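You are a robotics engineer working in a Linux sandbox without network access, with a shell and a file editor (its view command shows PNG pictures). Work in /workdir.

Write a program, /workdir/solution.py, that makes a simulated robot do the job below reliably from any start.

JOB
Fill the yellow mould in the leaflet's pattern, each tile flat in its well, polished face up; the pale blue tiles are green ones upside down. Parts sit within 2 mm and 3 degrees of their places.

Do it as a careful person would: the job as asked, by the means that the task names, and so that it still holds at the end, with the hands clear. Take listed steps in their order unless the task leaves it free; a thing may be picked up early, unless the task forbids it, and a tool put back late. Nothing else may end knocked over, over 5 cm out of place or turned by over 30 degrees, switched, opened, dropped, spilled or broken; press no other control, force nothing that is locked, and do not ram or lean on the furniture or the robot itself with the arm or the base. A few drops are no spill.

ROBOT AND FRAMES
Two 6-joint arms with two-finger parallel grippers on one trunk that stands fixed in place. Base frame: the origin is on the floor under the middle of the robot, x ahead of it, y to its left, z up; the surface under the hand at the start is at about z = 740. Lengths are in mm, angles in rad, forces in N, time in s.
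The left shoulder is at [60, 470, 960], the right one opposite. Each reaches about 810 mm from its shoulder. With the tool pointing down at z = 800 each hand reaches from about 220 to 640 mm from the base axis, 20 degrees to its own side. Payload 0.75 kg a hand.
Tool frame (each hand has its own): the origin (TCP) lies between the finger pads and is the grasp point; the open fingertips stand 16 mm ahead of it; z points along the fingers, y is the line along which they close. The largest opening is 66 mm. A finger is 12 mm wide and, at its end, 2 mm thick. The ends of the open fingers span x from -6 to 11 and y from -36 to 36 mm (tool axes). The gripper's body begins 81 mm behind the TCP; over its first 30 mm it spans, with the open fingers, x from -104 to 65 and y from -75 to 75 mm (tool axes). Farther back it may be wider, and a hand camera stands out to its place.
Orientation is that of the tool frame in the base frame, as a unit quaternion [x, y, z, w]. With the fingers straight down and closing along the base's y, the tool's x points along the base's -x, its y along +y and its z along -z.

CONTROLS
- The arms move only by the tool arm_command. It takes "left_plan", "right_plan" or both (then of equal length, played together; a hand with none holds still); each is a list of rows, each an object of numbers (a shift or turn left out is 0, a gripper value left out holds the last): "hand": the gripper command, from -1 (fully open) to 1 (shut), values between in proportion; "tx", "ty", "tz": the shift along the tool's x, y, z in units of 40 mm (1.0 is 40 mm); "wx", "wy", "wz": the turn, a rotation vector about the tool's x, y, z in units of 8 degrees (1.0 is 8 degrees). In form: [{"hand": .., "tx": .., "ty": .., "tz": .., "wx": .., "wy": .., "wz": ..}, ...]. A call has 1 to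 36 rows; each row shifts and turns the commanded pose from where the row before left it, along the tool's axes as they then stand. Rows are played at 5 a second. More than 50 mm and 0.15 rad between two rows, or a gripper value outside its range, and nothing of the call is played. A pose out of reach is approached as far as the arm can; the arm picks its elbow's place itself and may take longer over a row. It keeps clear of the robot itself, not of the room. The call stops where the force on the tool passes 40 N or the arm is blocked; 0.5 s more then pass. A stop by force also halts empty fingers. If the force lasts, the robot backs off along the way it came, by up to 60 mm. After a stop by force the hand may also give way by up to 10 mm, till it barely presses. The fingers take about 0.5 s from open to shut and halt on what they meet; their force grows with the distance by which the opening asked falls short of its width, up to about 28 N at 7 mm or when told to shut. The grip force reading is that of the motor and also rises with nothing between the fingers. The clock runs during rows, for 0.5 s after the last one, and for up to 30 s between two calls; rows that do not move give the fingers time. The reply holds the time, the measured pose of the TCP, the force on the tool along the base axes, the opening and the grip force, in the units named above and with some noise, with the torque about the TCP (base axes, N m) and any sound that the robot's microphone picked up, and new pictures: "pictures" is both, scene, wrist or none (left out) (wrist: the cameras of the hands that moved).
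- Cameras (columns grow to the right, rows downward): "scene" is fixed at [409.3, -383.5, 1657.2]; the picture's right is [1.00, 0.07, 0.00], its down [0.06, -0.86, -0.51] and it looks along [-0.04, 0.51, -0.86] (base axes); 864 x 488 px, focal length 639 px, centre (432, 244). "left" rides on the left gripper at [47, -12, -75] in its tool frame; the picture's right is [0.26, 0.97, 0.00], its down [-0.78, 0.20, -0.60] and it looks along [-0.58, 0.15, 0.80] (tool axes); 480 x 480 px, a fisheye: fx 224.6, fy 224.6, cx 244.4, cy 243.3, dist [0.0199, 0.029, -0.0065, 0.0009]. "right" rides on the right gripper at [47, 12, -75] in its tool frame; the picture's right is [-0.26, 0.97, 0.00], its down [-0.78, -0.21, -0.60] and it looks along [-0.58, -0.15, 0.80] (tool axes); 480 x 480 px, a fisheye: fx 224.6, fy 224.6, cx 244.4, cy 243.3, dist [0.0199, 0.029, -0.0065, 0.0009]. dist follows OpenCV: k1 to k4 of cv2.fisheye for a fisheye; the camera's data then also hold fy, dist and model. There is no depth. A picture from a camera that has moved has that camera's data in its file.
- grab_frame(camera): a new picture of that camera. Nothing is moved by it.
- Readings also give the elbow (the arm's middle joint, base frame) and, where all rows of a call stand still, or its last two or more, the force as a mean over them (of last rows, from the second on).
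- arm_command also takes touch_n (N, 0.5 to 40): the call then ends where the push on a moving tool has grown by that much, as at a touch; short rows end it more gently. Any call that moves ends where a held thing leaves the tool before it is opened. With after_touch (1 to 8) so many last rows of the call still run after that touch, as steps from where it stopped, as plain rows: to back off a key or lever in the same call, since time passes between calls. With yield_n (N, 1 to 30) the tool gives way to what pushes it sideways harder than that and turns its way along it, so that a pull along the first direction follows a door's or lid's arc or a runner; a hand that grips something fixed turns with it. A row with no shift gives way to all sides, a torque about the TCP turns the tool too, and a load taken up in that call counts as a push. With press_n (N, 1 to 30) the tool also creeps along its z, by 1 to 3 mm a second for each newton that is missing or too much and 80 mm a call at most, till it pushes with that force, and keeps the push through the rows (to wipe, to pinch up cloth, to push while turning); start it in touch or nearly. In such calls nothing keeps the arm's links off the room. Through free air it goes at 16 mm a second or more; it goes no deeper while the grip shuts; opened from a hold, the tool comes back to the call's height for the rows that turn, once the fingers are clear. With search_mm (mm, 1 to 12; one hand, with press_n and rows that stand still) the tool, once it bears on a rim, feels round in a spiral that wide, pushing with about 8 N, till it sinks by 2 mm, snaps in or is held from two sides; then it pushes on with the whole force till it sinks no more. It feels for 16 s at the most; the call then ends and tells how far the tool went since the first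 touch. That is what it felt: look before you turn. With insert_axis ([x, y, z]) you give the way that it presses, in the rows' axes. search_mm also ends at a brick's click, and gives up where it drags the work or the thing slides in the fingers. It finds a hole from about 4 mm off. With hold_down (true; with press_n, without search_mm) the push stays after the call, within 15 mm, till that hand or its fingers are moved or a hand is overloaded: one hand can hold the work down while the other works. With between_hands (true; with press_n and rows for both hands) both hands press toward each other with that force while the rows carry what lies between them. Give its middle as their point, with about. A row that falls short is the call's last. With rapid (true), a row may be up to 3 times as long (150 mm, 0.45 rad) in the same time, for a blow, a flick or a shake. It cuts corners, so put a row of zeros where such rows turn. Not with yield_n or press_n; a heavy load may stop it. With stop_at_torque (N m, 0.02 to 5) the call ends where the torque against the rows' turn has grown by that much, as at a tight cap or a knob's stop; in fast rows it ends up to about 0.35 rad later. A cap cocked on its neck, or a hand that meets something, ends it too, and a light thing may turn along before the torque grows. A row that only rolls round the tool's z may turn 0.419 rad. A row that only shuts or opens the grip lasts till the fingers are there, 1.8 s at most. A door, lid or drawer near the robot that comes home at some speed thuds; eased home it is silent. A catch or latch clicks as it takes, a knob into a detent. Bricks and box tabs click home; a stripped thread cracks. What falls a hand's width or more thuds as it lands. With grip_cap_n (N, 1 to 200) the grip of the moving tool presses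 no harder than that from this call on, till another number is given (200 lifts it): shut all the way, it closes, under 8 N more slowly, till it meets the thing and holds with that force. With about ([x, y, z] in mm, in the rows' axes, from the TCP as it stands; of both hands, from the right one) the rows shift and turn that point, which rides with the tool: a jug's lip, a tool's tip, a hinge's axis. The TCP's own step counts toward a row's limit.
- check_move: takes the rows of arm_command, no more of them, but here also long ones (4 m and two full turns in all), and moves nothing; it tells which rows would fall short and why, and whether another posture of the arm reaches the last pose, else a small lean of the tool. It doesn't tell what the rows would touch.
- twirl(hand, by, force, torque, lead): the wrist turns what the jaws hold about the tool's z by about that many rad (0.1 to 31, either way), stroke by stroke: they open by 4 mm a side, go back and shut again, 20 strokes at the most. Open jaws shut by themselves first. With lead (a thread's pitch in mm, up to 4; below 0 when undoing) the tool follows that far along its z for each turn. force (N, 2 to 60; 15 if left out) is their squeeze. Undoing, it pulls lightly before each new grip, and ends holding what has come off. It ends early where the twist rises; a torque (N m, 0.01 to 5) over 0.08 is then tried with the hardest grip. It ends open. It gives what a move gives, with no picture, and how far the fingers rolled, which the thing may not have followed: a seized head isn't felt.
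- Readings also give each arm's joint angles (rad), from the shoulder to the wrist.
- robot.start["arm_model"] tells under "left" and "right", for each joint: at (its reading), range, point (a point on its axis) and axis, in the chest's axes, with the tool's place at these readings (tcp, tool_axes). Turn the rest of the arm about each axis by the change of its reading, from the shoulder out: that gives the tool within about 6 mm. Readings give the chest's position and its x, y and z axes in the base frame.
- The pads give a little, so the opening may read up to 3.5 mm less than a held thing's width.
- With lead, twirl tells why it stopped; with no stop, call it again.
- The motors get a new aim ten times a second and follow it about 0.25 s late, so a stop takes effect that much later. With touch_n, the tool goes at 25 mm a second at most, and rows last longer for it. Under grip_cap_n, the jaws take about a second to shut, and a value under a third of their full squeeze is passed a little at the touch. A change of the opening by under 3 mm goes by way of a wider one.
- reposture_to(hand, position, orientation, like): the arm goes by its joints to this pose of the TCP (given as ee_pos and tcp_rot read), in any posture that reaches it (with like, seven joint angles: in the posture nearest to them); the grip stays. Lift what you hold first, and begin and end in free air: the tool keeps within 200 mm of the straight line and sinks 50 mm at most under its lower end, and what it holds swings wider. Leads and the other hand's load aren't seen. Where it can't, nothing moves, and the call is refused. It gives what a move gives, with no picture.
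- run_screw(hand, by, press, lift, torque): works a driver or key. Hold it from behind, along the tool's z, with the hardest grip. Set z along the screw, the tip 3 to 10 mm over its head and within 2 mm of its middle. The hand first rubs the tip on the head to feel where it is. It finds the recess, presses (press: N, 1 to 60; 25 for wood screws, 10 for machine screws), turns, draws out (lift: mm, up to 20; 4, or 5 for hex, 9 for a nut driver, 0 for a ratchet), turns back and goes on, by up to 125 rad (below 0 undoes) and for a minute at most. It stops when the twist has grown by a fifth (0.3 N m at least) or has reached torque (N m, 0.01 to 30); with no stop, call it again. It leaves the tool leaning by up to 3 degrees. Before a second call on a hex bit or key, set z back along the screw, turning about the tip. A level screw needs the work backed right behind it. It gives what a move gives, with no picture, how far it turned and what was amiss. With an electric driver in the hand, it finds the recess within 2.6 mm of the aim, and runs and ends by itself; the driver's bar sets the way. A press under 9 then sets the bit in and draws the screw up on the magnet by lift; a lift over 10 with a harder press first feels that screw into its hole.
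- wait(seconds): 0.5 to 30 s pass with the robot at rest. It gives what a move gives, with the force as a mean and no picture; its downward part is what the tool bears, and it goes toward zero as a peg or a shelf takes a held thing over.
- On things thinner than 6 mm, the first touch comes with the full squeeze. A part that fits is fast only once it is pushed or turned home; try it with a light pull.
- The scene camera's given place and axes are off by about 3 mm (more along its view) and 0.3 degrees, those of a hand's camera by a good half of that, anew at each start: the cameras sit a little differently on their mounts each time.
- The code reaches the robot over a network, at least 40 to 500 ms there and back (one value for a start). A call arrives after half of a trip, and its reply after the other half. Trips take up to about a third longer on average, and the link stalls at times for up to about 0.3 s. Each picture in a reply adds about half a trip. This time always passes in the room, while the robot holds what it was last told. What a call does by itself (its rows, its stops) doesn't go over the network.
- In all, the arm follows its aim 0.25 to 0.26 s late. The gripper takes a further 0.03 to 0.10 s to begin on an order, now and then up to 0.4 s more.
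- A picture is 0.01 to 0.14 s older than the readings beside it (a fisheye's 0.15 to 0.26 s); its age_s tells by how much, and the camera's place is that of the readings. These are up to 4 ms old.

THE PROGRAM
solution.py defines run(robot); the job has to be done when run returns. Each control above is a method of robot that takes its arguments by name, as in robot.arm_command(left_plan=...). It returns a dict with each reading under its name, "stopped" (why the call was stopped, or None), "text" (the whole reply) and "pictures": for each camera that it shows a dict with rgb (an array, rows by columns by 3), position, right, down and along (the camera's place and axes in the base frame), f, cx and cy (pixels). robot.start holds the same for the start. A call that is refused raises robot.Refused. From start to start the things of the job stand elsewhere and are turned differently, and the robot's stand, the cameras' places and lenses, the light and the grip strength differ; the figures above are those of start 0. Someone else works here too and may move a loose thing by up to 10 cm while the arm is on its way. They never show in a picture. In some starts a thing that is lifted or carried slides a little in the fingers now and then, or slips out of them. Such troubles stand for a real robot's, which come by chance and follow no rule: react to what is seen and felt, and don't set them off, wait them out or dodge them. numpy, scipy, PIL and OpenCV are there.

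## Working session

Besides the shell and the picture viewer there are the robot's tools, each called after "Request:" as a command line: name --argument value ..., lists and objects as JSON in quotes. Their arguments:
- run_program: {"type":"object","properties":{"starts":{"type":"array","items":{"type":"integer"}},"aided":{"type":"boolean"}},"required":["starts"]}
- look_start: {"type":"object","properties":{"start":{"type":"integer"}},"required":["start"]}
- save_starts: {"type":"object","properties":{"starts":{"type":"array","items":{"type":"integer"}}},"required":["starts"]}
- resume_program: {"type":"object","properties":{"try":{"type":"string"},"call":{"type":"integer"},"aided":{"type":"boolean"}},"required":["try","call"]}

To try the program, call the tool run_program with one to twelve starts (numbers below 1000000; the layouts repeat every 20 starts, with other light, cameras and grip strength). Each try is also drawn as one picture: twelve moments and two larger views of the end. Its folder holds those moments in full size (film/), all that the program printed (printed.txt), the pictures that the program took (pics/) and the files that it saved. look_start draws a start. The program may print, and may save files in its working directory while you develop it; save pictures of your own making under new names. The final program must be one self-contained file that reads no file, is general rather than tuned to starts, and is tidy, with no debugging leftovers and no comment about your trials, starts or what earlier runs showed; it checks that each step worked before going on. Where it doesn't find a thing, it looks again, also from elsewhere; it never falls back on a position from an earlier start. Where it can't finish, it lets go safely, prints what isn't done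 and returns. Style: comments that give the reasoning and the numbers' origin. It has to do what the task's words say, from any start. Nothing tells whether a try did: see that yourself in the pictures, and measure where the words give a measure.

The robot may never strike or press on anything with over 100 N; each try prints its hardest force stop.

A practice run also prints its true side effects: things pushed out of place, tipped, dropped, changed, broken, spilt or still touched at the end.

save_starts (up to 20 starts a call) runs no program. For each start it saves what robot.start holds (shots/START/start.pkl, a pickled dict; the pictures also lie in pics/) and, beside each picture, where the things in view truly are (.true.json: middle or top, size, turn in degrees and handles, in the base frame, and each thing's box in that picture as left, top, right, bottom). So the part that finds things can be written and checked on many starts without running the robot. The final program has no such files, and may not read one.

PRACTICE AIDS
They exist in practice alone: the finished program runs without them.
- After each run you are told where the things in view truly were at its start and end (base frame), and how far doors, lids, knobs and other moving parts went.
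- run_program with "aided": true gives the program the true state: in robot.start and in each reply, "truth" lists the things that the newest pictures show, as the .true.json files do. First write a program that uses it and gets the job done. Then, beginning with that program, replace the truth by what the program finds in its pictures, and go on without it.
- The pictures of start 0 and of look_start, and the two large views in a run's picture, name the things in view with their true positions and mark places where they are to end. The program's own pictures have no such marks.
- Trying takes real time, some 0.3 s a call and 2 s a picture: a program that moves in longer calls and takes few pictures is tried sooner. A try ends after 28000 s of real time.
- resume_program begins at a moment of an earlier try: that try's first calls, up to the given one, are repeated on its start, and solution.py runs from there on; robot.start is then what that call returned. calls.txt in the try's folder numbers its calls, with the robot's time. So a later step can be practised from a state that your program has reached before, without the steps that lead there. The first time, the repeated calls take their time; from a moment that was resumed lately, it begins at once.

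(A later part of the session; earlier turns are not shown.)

```bash
cd /workdir && ls && wc -l src/*.py && cat build.py
```

```text
base.py
build.py
dev.py
e1.py
e2.py
e3.py
e4.py
e5.py
e6.py
e7.py
e8.py
e9.py
ed.py
ends.py
kin0.py
lg.sh
mont.py
o1.txt
o2.txt
p1.py
pics
pl.py
racks.pkl
runs
rv.py
shots
sm.py
solution.py
sq.py
src
src_012
src_014
src_016
src_017
src_018
start0
t1.py
t10.py
t11.py
t12.py
t13.py
t14.py
t15.py
t16.py
t17.py
t18.py
t19.py
t2.py
t20.py
t21.py
t22.py
t23.py
t24.py
t25.py
t26.py
t27.py
t28.py
t29.py
t3.py
t30.py
t31.py
t32.py
t33.py
t34.py
t35.py
t36.py
t37.py
t38.py
t39.py
t4.py
t40.py
t41.py
t42.py
t43.py
t44.py
t45.py
t46.py
t47.py
t48.py
t49.py
t5.py
t50.py
t51.py
t52.py
t53.py
t54.py
t55.py
t56.py
t57.py
t58.py
t59.py
t6.py
t60.py
t61.py
t62.py
t63.py
t64.py
t65.py
t66.py
t67.py
t68.py
t69.py
t7.py
t70.py
t71.py
t8.py
t9.py
tr.sh
truth.py
v
vis0.py
vs.py
x_log.py
  135 src/a_geom.py
  412 src/b_vision.py
  270 src/c_arm.py
  276 src/d_bench.py
  554 src/e_job.py
 1647 total
import sys,glob
parts=sorted(glob.glob('src/[a-y]_*.py'))+sys.argv[1:]
open('solution.py','w').write(''.join(open(p).read() for p in parts))
```

```bash
cd /workdir && cat src/a_geom.py src/b_vision.py
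```

```text
import copy
import functools
import itertools
from collections import Counter
from contextlib import suppress

import cv2
import numpy as np
from scipy.ndimage import gaussian_filter1d, maximum_filter1d, minimum_filter1d
from scipy.optimize import linear_sum_assignment
from scipy.signal import argrelmax
from scipy.spatial.transform import Rotation

DEG = np.pi / 180
UP = np.array([0.0, 0.0, 1.0])

# Sizes in mm, measured in close hand-camera pictures. Heights are above the floor.
TABLE = 740.0
HALF = {"tile": np.array([24.0, 24.0, 4.0]),
        "mould": np.array([110.0, 110.0, 4.0]),
        "rack": np.array([161.0, 85.5, 3.0])}
PITCH = 51.0                 # from well to well; a well is 49.5 wide
RIM_INSIDE = 101.2           # from the mould's middle to the inside of its rim
RIB_TOP = TABLE + 7.4
WELL_FLOOR = TABLE + 3.0
RAIL_TOP = TABLE + 16.0
BEVEL = 0.5                  # radius of a tile's edges
SLOTS = [(x, y) for x in (-120, -40, 40, 120) for y in (-44, 44)]   # tile places on a rack
TIP = np.array([3.3, 0.0, 16.6])   # middle of the fingers' end edges in the tool frame
TIP_HALF = 5.0                     # half the length of that edge


# ---------------------------------------------------------------- geometry

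def pose(R, p):
    T = np.eye(4)
    T[:3, :3], T[:3, 3] = R, p
    return T


def shift(x, y, z):
    return pose(np.eye(3), (x, y, z))


def inv(T):
    return pose(T[:3, :3].T, -T[:3, :3].T @ T[:3, 3])


def rot(v):
    return cv2.Rodrigues(np.asarray(v, float))[0]


def rotvec(R):
    return Rotation.from_matrix(R).as_rotvec()


def turn(x, y, z):
    return pose(rot((x, y, z)), np.zeros(3))


def flat(x, y, z, yaw):
    return pose(rot(UP * yaw), (x, y, z))


def apply(T, P):
    return np.asarray(P, float) @ T[:3, :3].T + T[:3, 3]


def yaw_of(T):
    return np.arctan2(T[1, 0], T[0, 0])


def tilt_of(T):
    return np.arccos(np.clip(T[2, 2], -1, 1))


def wrap(angle, period=2 * np.pi):
    return (angle + period / 2) % period - period / 2


def difference(A, B):
    """The shift and the turn (base axes) that take pose B to pose A."""
    return np.r_[A[:3, 3] - B[:3, 3], rotvec(A[:3, :3] @ B[:3, :3].T)]


def moved(T, d):
    """The inverse of difference: T shifted and turned about its own origin."""
    return pose(rot(d[3:]) @ T[:3, :3], T[:3, 3] + d[:3])


def raised(T, dz):
    return shift(0, 0, dz) @ T


def distance(A, B):
    return np.linalg.norm(A[:2, 3] - B[:2, 3])


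def unit(v):
    return v / (np.linalg.norm(v, axis=-1, keepdims=True) + 1e-12)


def orthonormal(columns):
    u, _, vt = np.linalg.svd(np.array(columns, float).T)
    return u @ vt


def squared(T, like):
    """T turned about its own z by the quarter turns that bring it nearest to the pose like."""
    off = yaw_of(inv(like) @ T)
    return T @ turn(0, 0, wrap(off, np.pi / 2) - off)


class Trouble(Exception):
    """Something isn't as expected: the step is given up and the table is looked over again."""


class Thing:
    """A tile, the mould or a rack: a box whose pose T is that of its middle, z up."""

    def __init__(self, colour, T):
        self.colour, self.T = colour, T       # of a tile, the colour of its upper face
        self.kind = colour if colour in HALF else "tile"
        self.half = HALF[self.kind]
        self.level = T[2, 3]                  # height of its middle if it lies flat, else None
        self.filled = {}                      # the mould's wells that hold a tile
        self.doubtful = set()                 # those of them in which it may not lie flat

    def corners(self):
        return apply(self.T, np.array(list(itertools.product((-1, 1), repeat=3))) * self.half)

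    def outside(self, P):
        """How far these points lie beside its outline, seen from above; below 0 within it."""
        local = (np.asarray(P)[..., :2] - self.T[:2, 3]) @ rot(UP * yaw_of(self.T))[:2, :2]
        return (abs(local) - self.half[:2]).max(-1)
# ---------------------------------------------------------------- pictures

# Colours as (mean log brightness, log red/green, log green/blue) relative to the table, which
# takes out each camera's exposure and cast: the mean and the spread seen over many pictures.
COLOURS = {"table": ((-0.03, 0.00, 0.00), (0.20, 0.04, 0.04)),
           "mould": ((-0.15, 0.30, 0.62), (0.35, 0.11, 0.24)),
           "red": ((-0.53, 0.54, 0.11), (0.30, 0.17, 0.08)),
           "green": ((-0.58, -0.27, -0.01), (0.35, 0.10, 0.05)),
           "blue": ((0.15, -0.16, -0.18), (0.28, 0.05, 0.05)),
           "cream": ((0.33, -0.02, 0.04), (0.13, 0.035, 0.04)),
           "rack": ((-0.85, 0.10, 0.10), (0.30, 0.06, 0.06)),
           "robot": ((-1.30, -0.04, -0.04), (0.45, 0.07, 0.07)),
           "red glare": ((-0.15, 0.23, -0.01), (0.18, 0.07, 0.05)),
           "green glare": ((-0.12, -0.18, -0.05), (0.18, 0.05, 0.04)),
           "shaded": ((-1.42, -0.15, 0.13), (0.22, 0.06, 0.05))}   # a green face held upright
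SHADOW = 0.75   # the light that is left under the hand, where cream is as dim as the table
LABEL = {name: i for i, name in enumerate(COLOURS)}
# A polished face that mirrors the lamp looks pale, and a green one then nearly blue. So green
# and blue tiles are searched for alike, and a face counts as green once it was seen dark.
GREENISH = ["green", "green glare", "blue"]
LOOKS = {"mould": ["mould"], "rack": ["rack"], "cream": ["cream"], "red": ["red", "red glare"],
         "green": GREENISH, "blue": GREENISH, "shaded": ["shaded", "green"]}
PALE = ["blue", "green glare", "red glare"]
OPPONENT = np.array([[1 / 3, 1 / 3, 1 / 3], [1, -1, 0], [0, 1, -1]])

# A finger in the tool frame, y counted outward from its pad: three straight pieces of its
# outline as the hand camera sees it (fitted to 40 cameras' pictures), and a hull around it.
FINGER_LINES = [((7.0, 0.2, 16.6), (0.5, 0.2, 16.6), 6),
                ((-3.2, 0.64, 12.0), (-23.1, 6.06, -43.4), 28),
                ((13.5, 13.8, -9.6), (8.45, 4.5, 14.1), 20)]
FINGER_HULL = np.array([(8.6, 0, 17), (-2, 0, 17), (8.4, 4, 17), (15, 16.5, -16), (22, 27, -30),
                        (26, 34, -48), (30, 40, -72), (-34, 8, -72), (26, 8, -72)], float)
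IMAGE_CIRCLE = 262   # px; beyond it a hand camera's picture is dim or black
BODY_ROW = 435       # the gripper's body fills a hand camera's picture below this row

# Kinds of edge: any change, a bright line, the end of the yellow, the end of a face's own colour.
STEP, RIDGE, RIM, SEAM = range(4)


class Picture:
    def __init__(self, data):
        self.rgb = data["rgb"].astype(np.float32)
        self.focal = np.array([data["f"], data.get("fy", data["f"])])
        self.centre = np.array([data["cx"], data["cy"]])
        self.dist = data["dist"] if data.get("model") == "fisheye" else None
        self.T = pose(orthonormal([data["right"], data["down"], data["along"]]), data["position"])
        self.table = np.array([147.0, 138.0, 132.0])   # the table's colour in this camera
        self.usable = np.ones(self.rgb.shape[:2], np.float32)
        self.smooth = cv2.GaussianBlur(self.rgb, (0, 0), 0.7)

    def project(self, P):
        """Pixels of points given in the camera's own frame."""
        if self.dist is None:
            return P[..., :2] / np.maximum(P[..., 2:], 1e-6) * self.focal + self.centre
        r = np.hypot(P[..., 0], P[..., 1]) + 1e-9
        angle = np.minimum(np.arctan2(r, P[..., 2]), 1.6)
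        bent = angle * np.polyval([*self.dist[::-1], 1], angle ** 2)
        return P[..., :2] * (bent / r)[..., None] * self.focal + self.centre

    def pixels(self, P):
        """Pixels of points given in the frame that the camera's pose T is given in."""
        return self.project(apply(inv(self.T), P))

    def sample(self, image, uv):
        grid = uv.astype(np.float32).reshape(len(uv), -1, 2)
        out = cv2.remap(image, grid[..., 0], grid[..., 1], cv2.INTER_LINEAR)
        return out.reshape(uv.shape[:-1] + image.shape[2:])

    def hide_gripper(self, mount, opening):
        rows, cols = np.indices(self.usable.shape)
        mask = np.hypot(cols - self.centre[0], rows - self.centre[1]) < IMAGE_CIRCLE
        mask = (mask & (rows < BODY_ROW)).astype(np.uint8)
        ends = np.array(list(itertools.combinations(FINGER_HULL, 2)))
        steps = np.linspace(0, 1, 24)[:, None, None]
        finger = ends[:, 0] * steps + ends[:, 1] * (1 - steps) + (0, opening / 2, 0)
        for side in (-1, 1):
            uv = self.project(apply(inv(mount), finger.reshape(-1, 3) * (1, side, 1)))
            cv2.fillConvexPoly(mask, cv2.convexHull(np.round(uv).astype(np.int32)), 0)
        self.usable = cv2.erode(mask, np.ones((5, 5)), borderValue=0).astype(np.float32)

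    def hide(self, thing):
        corners = thing.corners()
        edges = np.vstack([np.linspace(a, b, 6) for a, b in itertools.combinations(corners, 2)])
        hull = cv2.convexHull(np.round(self.pixels(edges)).astype(np.int32))
        cv2.fillConvexPoly(self.usable, hull, 0)
        cv2.polylines(self.usable, [hull], True, 0, 5)

    def balance(self):
        """Learns the table's colour from the bright, greyish spots in the middle of its top."""
        patch = np.broadcast_arrays(np.arange(330, 660, 6), np.arange(-330, 560, 6)[:, None], TABLE)
        rgb = self.sample(self.rgb, self.pixels(np.stack(patch, axis=-1))).reshape(-1, 3)
        level = rgb.mean(1)
        greyish = (level > 70) & (np.ptp(rgb, axis=1) < 0.4 * level)
        if greyish.sum() > 30:
            self.table = np.median(rgb[greyish], axis=0)

    def shade(self, rgb):
        return np.log((rgb + 4) / (self.table + 4)) @ OPPONENT.T

    def labels(self, P):
        """The colour class at these points; -1 where the picture doesn't show them."""
        uv = self.pixels(P)
        shade = self.shade(self.sample(self.smooth, uv))
        cost = [(((shade - mean) / spread) ** 2).sum(-1) + 2 * np.log(spread).sum()
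                for mean, spread in COLOURS.values()]
        return np.where(self.sample(self.usable, uv) > 0.99, np.argmin(cost, axis=0), -1)

    def edge_strength(self, uv, normal, kind, reach):
        """Offsets along each normal, up to reach px, and how clear an edge lies at each."""
        s = np.arange(-reach.max() - 3.5, reach.max() + 3.51, 0.5)
        line = uv[:, None] + normal[:, None] * s[:, None]
        along = normal[:, None, ::-1] * (1, -1)
        rgb = np.mean([self.sample(self.rgb, line + along * a) for a in (-1.5, -0.5, 0.5, 1.5)], 0)
        rgb = rgb / (rgb.mean(1, keepdims=True) + 15)
        # Hue counts more than brightness: shadows and sheen change only the latter.
        slope = gaussian_filter1d(rgb @ OPPONENT.T, 1.7, axis=1, order=1) * (2, 3, 3)
        step = np.linalg.norm(slope, axis=2)
        # A rib's top is paler than what lies on both sides of it, unlike the fringe of its shadow.
        blue = gaussian_filter1d(rgb[..., 2], 1, axis=1)
        flank = minimum_filter1d(blue, 5, axis=1)
        pale = blue - np.maximum(np.roll(flank, 5, axis=1), np.roll(flank, -5, axis=1))
        ridge = -8 * gaussian_filter1d(rgb.mean(2), 2.0, axis=1, order=2)
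        ridge *= maximum_filter1d(pale, 3, axis=1) > 0.055
        # The normals point inward, so a line ends on the face whose edge it is to find.
        unlike = (rgb - rgb[:, -4:].mean(1, keepdims=True)) @ OPPONENT.T * (2, 3, 3)
        seam = np.maximum(-(slope * unit(unlike)).sum(2), 0)
        strength = np.choose(kind[:, None].astype(int), [step, ridge, step * (slope[..., 2] > 0), seam])
        strength *= self.sample(self.usable, line) > 0.99
        return s[6:-6], strength[:, 6:-6]

    def find_edges(self, uv, normal, kind, reach):
        """Offset of the best edge near each point, and a weight for it (0: none there)."""
        reach = reach + 2.0 * (kind[:, None] == SEAM)      # a seated tile has some play
        s, strength = self.edge_strength(uv, normal, kind, reach)
        left, mid, right = strength[:, :-2], strength[:, 1:-1], strength[:, 2:]
        peak = (mid > left) & (mid >= right) & (left > 0) & (right > 0) & (abs(s[1:-1]) < reach + 0.2)
        nearness = np.exp(-0.7 * (s[1:-1] / reach) ** 2)
        best = np.argmax(peak * np.tanh(np.abs(mid) / 0.12) * nearness, axis=1)
        left, mid, right, peak = (a[np.arange(len(uv)), best] for a in (left, mid, right, peak))
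        offset = s[1:-1][best] + 0.25 * (left - right) / np.minimum(left - 2 * mid + right, -1e-9)
        return offset, peak * np.clip((mid - 0.02) / 0.06, 0, 1)


def among(labels, names):
    return np.isin(labels, [LABEL[name] for name in names])


def face_share(pic, tile, names):
    """The share of the tile's visible upper face that has one of these colours."""
    grid = np.linspace(-19, 19, 9)
    labels = pic.labels(apply(tile.T, np.stack(np.broadcast_arrays(grid, grid[:, None], 4.0), -1)))
    return among(labels, names).sum() / max((labels >= 0).sum(), 20)


def sides_in_place(pic, T):
    """For each side of a tile at T: 1 if its edge is seen there, 0 if not, nan if it can't be told.

    A well allows 0.75 mm either way. An edge that rests on a rib stands out and is raised; seen
    from across the tile, both make it appear farther out, by 2 mm at least.
    """
    across, eye = np.arange(-6, 5.5, 0.2), apply(inv(T), pic.T[:3, 3])
    verdict = np.full((4, 2), np.nan)
    for side, end in itertools.product(range(4), (0, 1)):
        along = np.linspace(10, 21, 16)[:, None] * (2 * end - 1)
        S = turn(0, 0, side * np.pi / 2)
        uv = pic.pixels(apply(T @ S, np.stack(np.broadcast_arrays(24 + across, along, 3.8), -1)))
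        if eye @ S[:3, 0] < 26 and pic.sample(pic.usable, uv)[:, across < 3].min() > 0.99:
            rgb = np.median(pic.sample(pic.rgb, uv), axis=0)      # the median drops the veins
            rgb = rgb / (rgb[:10].mean() + 15) @ OPPONENT.T
            step = np.linalg.norm(gaussian_filter1d(rgb, 2, axis=0, order=1) * (5, 10, 10), axis=1)
            peaks = argrelmax(step)[0]
            # True edges reach 0.2 or more, the marbling 0.06.
            verdict[side, end] = np.any((abs(across[peaks] + 0.2) < 1.5) & (step[peaks] > 0.12))
    return np.fmin(*verdict.T)


def outline(thing, eye, pale=False):
    """Rows of (point, direction, kind, weight, side, line) on the edges seen from eye.

    All is in the thing's frame. Sides 4 and 5 are the mould's ribs, 6 and 7 its seated tiles.
    """
    rows = []
    empty = np.array([[(i, j) not in thing.filled for j in range(4)] for i in range(4)])

    def add(across, along, height, kind=STEP, weight=1.0, middle=0):
        P = np.c_[np.full_like(along, across), along, np.full_like(along, height)] @ R.T + middle
        group = {RIDGE: 4 + side, SEAM: 6 + side % 2}.get(kind, side)
        line = len(rows) if kind == SEAM else side
        rows.append(np.c_[P, np.tile([*R[:, 1], kind, weight, group, line], (len(P), 1))])

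    def spaced(half, gap):
        return np.linspace(-half, half, int(2 * half / gap) + 1)

    def in_empty_well(across, along):
        cells = (np.c_[np.full_like(along, across), along] @ R[:2, :2].T // PITCH + 2).astype(int)
        return empty[cells[:, 0], cells[:, 1]]

    for side in range(4):
        R = rot(UP * side * np.pi / 2)
        out, _, above = eye @ R
        a, b, h = thing.half[side % 2], thing.half[1 - side % 2], thing.half[2]
        gap, bevel = (2.0, BEVEL) if thing.kind == "tile" else (3.0, 0.0)
        # A side that faces the eye shows its lower edge, and its upper one as a crease; a pale
        # face stands out better than its dark sides.
        lower = out > a and not pale
        height = -h + bevel if lower else h - bevel
        ray = unit(np.array([a - out, height - above]))
        add(a - bevel - bevel * ray[1], spaced(b - 3, gap), height + bevel * ray[0],
            RIM if thing.kind == "mould" else STEP)
        if lower and (out - a) > 0.12 * above and thing.kind != "rack":
            add(a - bevel / 3, spaced(b - 3, 2 * gap), h - bevel / 3, weight=0.4)
        if thing.kind == "mould":
            along = spaced(97, 4)
            if out < RIM_INSIDE - 15:
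                add(RIM_INSIDE, along[in_empty_well(90, along)], h)
            along = along[abs(wrap(along, PITCH)) > 4]      # not where the ribs cross
            for rib in (-PITCH, 0, PITCH) if side < 2 else ():
                shows = in_empty_well(rib - 9, along) | in_empty_well(rib + 9, along)
                add(rib, along[shows], RIB_TOP - TABLE - h, RIDGE)
            for middle in map(well_middle, set(thing.filled) - thing.doubtful):
                if out - middle @ R[:, 0] < 20:
                    add(24 - BEVEL / 3, spaced(18, 6), 4 - BEVEL / 3, SEAM, middle=middle)
    return np.vstack(rows)


def hidden(P, eye, tiles):
    """Which of these points lie behind a tile at one of these poses, or closely beside it."""
    out = np.zeros(len(P), bool)
    half = HALF["tile"] + (0.9, 0.9, 0)
    for T in tiles:
        start = apply(inv(T), eye)
        ray = apply(inv(T), P) - start + 1e-9
        a, b = (-half - start) / ray, (half - start) / ray
        enter, leave = np.minimum(a, b).max(1), np.maximum(a, b).min(1)
        out |= (enter < leave) & (enter < 1) & (leave > 0)
    return out


def edge_terms(pic, P, D, kind, reach):
    """For points P on edges along D: px per mm of shift, the px to the edge seen, its weight."""
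    uv = pic.pixels(P)
    normal = unit((pic.pixels(P + 0.1 * D) - uv)[:, ::-1] * (1, -1))
    slope = np.stack([((pic.pixels(P + 0.1 * e) - uv) * normal).sum(1) * 10 for e in np.eye(3)], 1)
    offset, weight = pic.find_edges(uv, normal, kind, reach)
    return slope, offset, weight


def fit(pic, thing, doubt, tiles, reaches=(6, 4, 2.5, 1.5, 1.5)):
    """Moves the thing until its edges lie on those in the picture, searching reaches px far.

    doubt gives how far its x, y, z and the turns about them may be off; tiles may hide edges.
    Returns, for each side of the outline, the share of its visible points that were found
    within 0.8 px (nan for sides out of sight).
    """
    eye, before, spread = pic.T[:3, 3], thing.T, np.asarray(doubt) + 1e-6
    pale = thing.kind == "tile" and face_share(pic, thing, PALE) > 0.5
    for reach in reaches:
        local_eye = apply(inv(thing.T), eye)
        rows = outline(thing, local_eye, pale)
        P, seam = apply(thing.T, rows[:, :3]), rows[:, 6] == SEAM
        seen = pic.sample(pic.usable, pic.pixels(P)[:, None])[:, 0] > 0.99
        seen &= ~hidden(P, eye, tiles)
        seen &= seam | ~hidden(P, eye, [placed(thing, well) for well in thing.filled])
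        if thing.kind == "mould":      # seen at under 30 degrees, its rim is a few pixels wide
            seen &= unit(eye - P)[:, 2] > 0.5
        if seen.sum() < 12:
            return np.full(8, np.nan)
        P, seam, D = P[seen], seam[seen], rows[seen, 3:6] @ thing.T[:3, :3].T
        kind, worth, side, line = rows[seen, 6:].T
        slope, offset, weight = edge_terms(pic, P, D, kind, reach)
        # Each edge of a tile may be a little off as a whole: that of a seated one by its play.
        # A side that faces the eye has several edges close together, so it has little say until
        # the others have placed the tile.
        slack = 0.5 * seam * (slope * np.cross(D, UP)).sum(1)
        if thing.kind == "tile":
            facing = local_eye[[0, 1, 0, 1]] * (1, 1, -1, -1) > 24
            slack = np.where(facing & (reach > 2), 0.6 * reach, 0.3)[side.astype(int)]
        J = np.c_[np.c_[slope, np.cross(P - thing.T[:3, 3], slope)] * spread,
                  slack[:, None] * (line[:, None] == np.unique(line))]
        strayed = np.r_[difference(thing.T, before) / spread, np.zeros(J.shape[1] - 6)]
        step = robust_step(J, offset, weight * worth, strayed, reach)
        thing.T = moved(thing.T, step[:6] * spread)
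    found = (weight > 0) & (abs(offset - J @ step) < 0.8)
    # A side counts by the clearer of its two edges.
    edges = [[(side == k) & (worth == w) for w in (1, 0.4)] for k in range(8)]
    return np.array([max([found[edge].mean() for edge in pair if edge.sum() >= 5], default=np.nan)
                     for pair in edges])


def well_middle(well):
    """Where a tile in this well lies in the mould's frame; wells count along its x and y."""
    return np.r_[(np.array(well) - 1.5) * PITCH, WELL_FLOOR - TABLE]


def placed(mould, well):
    return mould.T @ shift(*well_middle(well))


def wrong_wells(pic, mould, tiles):
    """The wells, and like squares around the mould, that don't show the colour that they should."""
    grid, wrong = np.c_[np.argwhere(np.ones((5, 5))) * 8 - 16, np.zeros(25)], []
    seated = [placed(mould, well) for well in mould.filled]
    for well in set(itertools.product(range(-1, 5), repeat=2)) - mould.doubtful:
        inside, tile = min(well) >= 0 and max(well) < 4, mould.filled.get(well)
        P = apply(placed(mould, well), grid + (0, 0, 4 if tile else -4))
        behind = hidden(P, pic.T[:3, 3], tiles + seated * (not tile))
        labels = np.where(behind, -1, pic.labels(P[None])[0])
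        if tile:      # in the shade or in the lamp's glare, only the strong colours are sure
            odd = among(labels, {"mould", "red", "green"} - {tile.colour})
        else:
            odd = among(labels, set(COLOURS) - {"mould", "robot"} if inside else ["mould"])
        if odd.sum() > max(0.8 * (labels >= 0).sum(), 6):
            wrong.append(well)
    return wrong


def robust_step(J, offset, weight, strayed, reach):
    """Least squares with a unit prior, in which ever smaller misfits count as outliers."""
    step = np.zeros(J.shape[1])
    for scale in reach * np.array([1, 0.6, 0.4, 0.3, 0.25, 0.25]):
        w = weight / (1 + ((offset - J @ step) / scale) ** 2) ** 2 / max(scale, 0.6) ** 2
        step = np.linalg.solve(J.T @ (J * w[:, None]) + np.eye(len(step)),
                               J.T @ (w * offset) - strayed)
    return step


def fit_mount(pic, mount, opening):
    """The camera's true pose on the gripper, from the fingers' outline; and the share found."""
    P = np.vstack([np.linspace(a, b, n) for a, b, n in FINGER_LINES]) + (0, opening / 2, 0)
    D = np.vstack([np.tile(unit(np.subtract(b, a)), (n, 1)) for a, b, n in FINGER_LINES])
    P, D = np.vstack([P, P * (1, -1, 1)]), np.vstack([D, D * (1, -1, 1)])
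    spread = np.array([1.5, 1.5, 2.0] + [0.17 * DEG] * 3)   # as the robot's description gives it
    pic.T = mount
    for reach in (14, 9, 5, 3, 2, 1.5):
        slope, offset, weight = edge_terms(pic, P, D, np.full(len(P), STEP), reach)
        J = -np.c_[slope, np.cross(P - pic.T[:3, 3], slope)] * spread
        step = robust_step(J, offset, weight * 4, difference(pic.T, mount) / spread, reach)
        pic.T = moved(pic.T, step * spread)
    return pic.T, np.mean((weight > 0) & (abs(offset) < 0.8))


def find(pic, colour, around, reach, least):
    """Poses of things of this colour within reach of the pose around, and in its plane.

    The picture is laid flat on the things' top and matched with their shape in every turn.
    Returns (score, pose), the best first; a perfect match scores 1.
    """
    kind = colour if colour in HALF else "tile"
    a, b, top = HALF[kind]
    cell, ring = (2.0, 9.0) if kind == "tile" else (3.0, 14.0)
    n = int((np.hypot(a, b) + ring) / cell) + 1
    x, y = (cell * np.arange(-m, m + 1) for m in (np.broadcast_to(reach, 2) // cell).astype(int) + n)
    labels = pic.labels(apply(around, np.stack(np.broadcast_arrays(x, y[:, None], top), axis=-1)))
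    own = among(labels, LOOKS[colour])
    unseen = (labels < 0) | (labels == LABEL["robot"]) & (colour != "shaded")
    # A large thing has to stand on the table; what lies around a tile is merely not tile.
    other = ~own & ~unseen if kind == "tile" else among(labels, ("table", "cream"))
    inside = np.where(unseen, 0.25, np.where(own, 1, -0.5)).astype(np.float32)
    outside = np.where(unseen, 0.4, np.where(other, 1, -1.0 * own)).astype(np.float32)
    gx, gy = np.meshgrid(*[cell * np.arange(-n, n + 1)] * 2)
    yaws = np.arange(-90, 90, 2) if a != b else np.arange(-45, 45, 5 if kind == "tile" else 2)
    scores = []
    for yaw in yaws * DEG:
        u, v = gx * np.cos(yaw) + gy * np.sin(yaw), gy * np.cos(yaw) - gx * np.sin(yaw)
        out = np.maximum(abs(u) - a, abs(v) - b)
        body = (out < -1) & ((out > -10) | (kind == "tile"))
        beside = (out > 2) & (out < ring)
        scores.append(sum(cv2.matchTemplate(image, (part / part.sum()).astype(np.float32),
                                            cv2.TM_CCORR) * share
                          for image, part, share in ((inside, body, 0.6), (outside, beside, 0.4))))
    best, which = np.max(scores, axis=0), np.argmax(scores, axis=0)
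    found = []
    while best.max() > least:
        row, col = np.unravel_index(best.argmax(), best.shape)
        spot = flat(x[col + n], y[row + n], 0, yaws[which[row, col]] * DEG)
        found.append((float(best[row, col]), around @ spot))
        cv2.circle(best, (int(col), int(row)), int(1.5 * a / cell), -1, -1)
    return found


# The leaflet leans back behind the work; laid flat on this plane, it appears about upright.
LEAFLET = shift(740, 0, TABLE) @ turn(0, -55 * DEG, 0)
# Its printed tiles, as (log brightness, log red/green, log green/blue) relative to the paper.
INKS = {"red": (-1.14, 0.57, 0.03), "green": (-1.30, -0.19, 0.01), "cream": (-0.30, 0.04, 0.14)}


def read_leaflet(pic):
    """The pattern of each finished mosaic drawn on the leaflet, row by row from the far left."""
    up, left = np.broadcast_arrays(np.arange(450, -100, -1.5)[:, None], np.arange(600, -400, -1.5))
    sheet = pic.sample(pic.rgb, pic.pixels(apply(LEAFLET, np.stack([up, left, 0 * up], axis=-1))))
    paper = cv2.blur(cv2.dilate(cv2.blur(sheet, (5, 5)), np.ones((61, 61))), (31, 31))
    ink = (sheet[..., 2] < 0.6 * paper[..., 2]).astype(np.uint8)
    for hole in cv2.findContours(ink, cv2.RETR_LIST, cv2.CHAIN_APPROX_SIMPLE)[0]:
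        if cv2.contourArea(hole) < 900:
            cv2.fillPoly(ink, [hole], 1)
    ink = cv2.morphologyEx(ink, cv2.MORPH_OPEN, np.ones((7, 7)))   # takes off lines and letters
    cells = ((np.argwhere(np.ones((4, 4)))[:, ::-1] - 1.5) * PITCH)[:, None]
    cells = cells + 10 * (np.argwhere(np.ones((3, 3))) - 1)
    square = np.float32([(-1, -1), (1, -1), (1, 1), (-1, 1)]) * np.float32(HALF["mould"][0])
    patterns = []
    for blob in cv2.findContours(ink, cv2.RETR_LIST, cv2.CHAIN_APPROX_NONE)[0]:
        points = blob[:, 0].astype(np.float32)
        quad = points[np.argmax(points @ square.T, axis=0)]
        if not 900 < 0.9 * cv2.contourArea(blob) < cv2.contourArea(quad) < 20000:
            continue
        uv = cv2.perspectiveTransform(cells, cv2.getPerspectiveTransform(square, quad))
        shade = np.log((pic.sample(sheet, uv) + 4) / (pic.sample(paper, uv) + 4)) @ OPPONENT.T
        misfit = np.linalg.norm((shade[:, :, None] - list(INKS.values())) * (2, 4, 6), axis=-1)
        misfit = np.sort(misfit, axis=1)[:, 6]       # most of a cell has to have the colour
        if misfit.min(1).max() < 1 and np.ptp(misfit.argmin(1)) > 0:   # one colour alone: a brick
            patterns.append(tuple(list(INKS)[i] for i in misfit.argmin(1)))
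    return patterns
```

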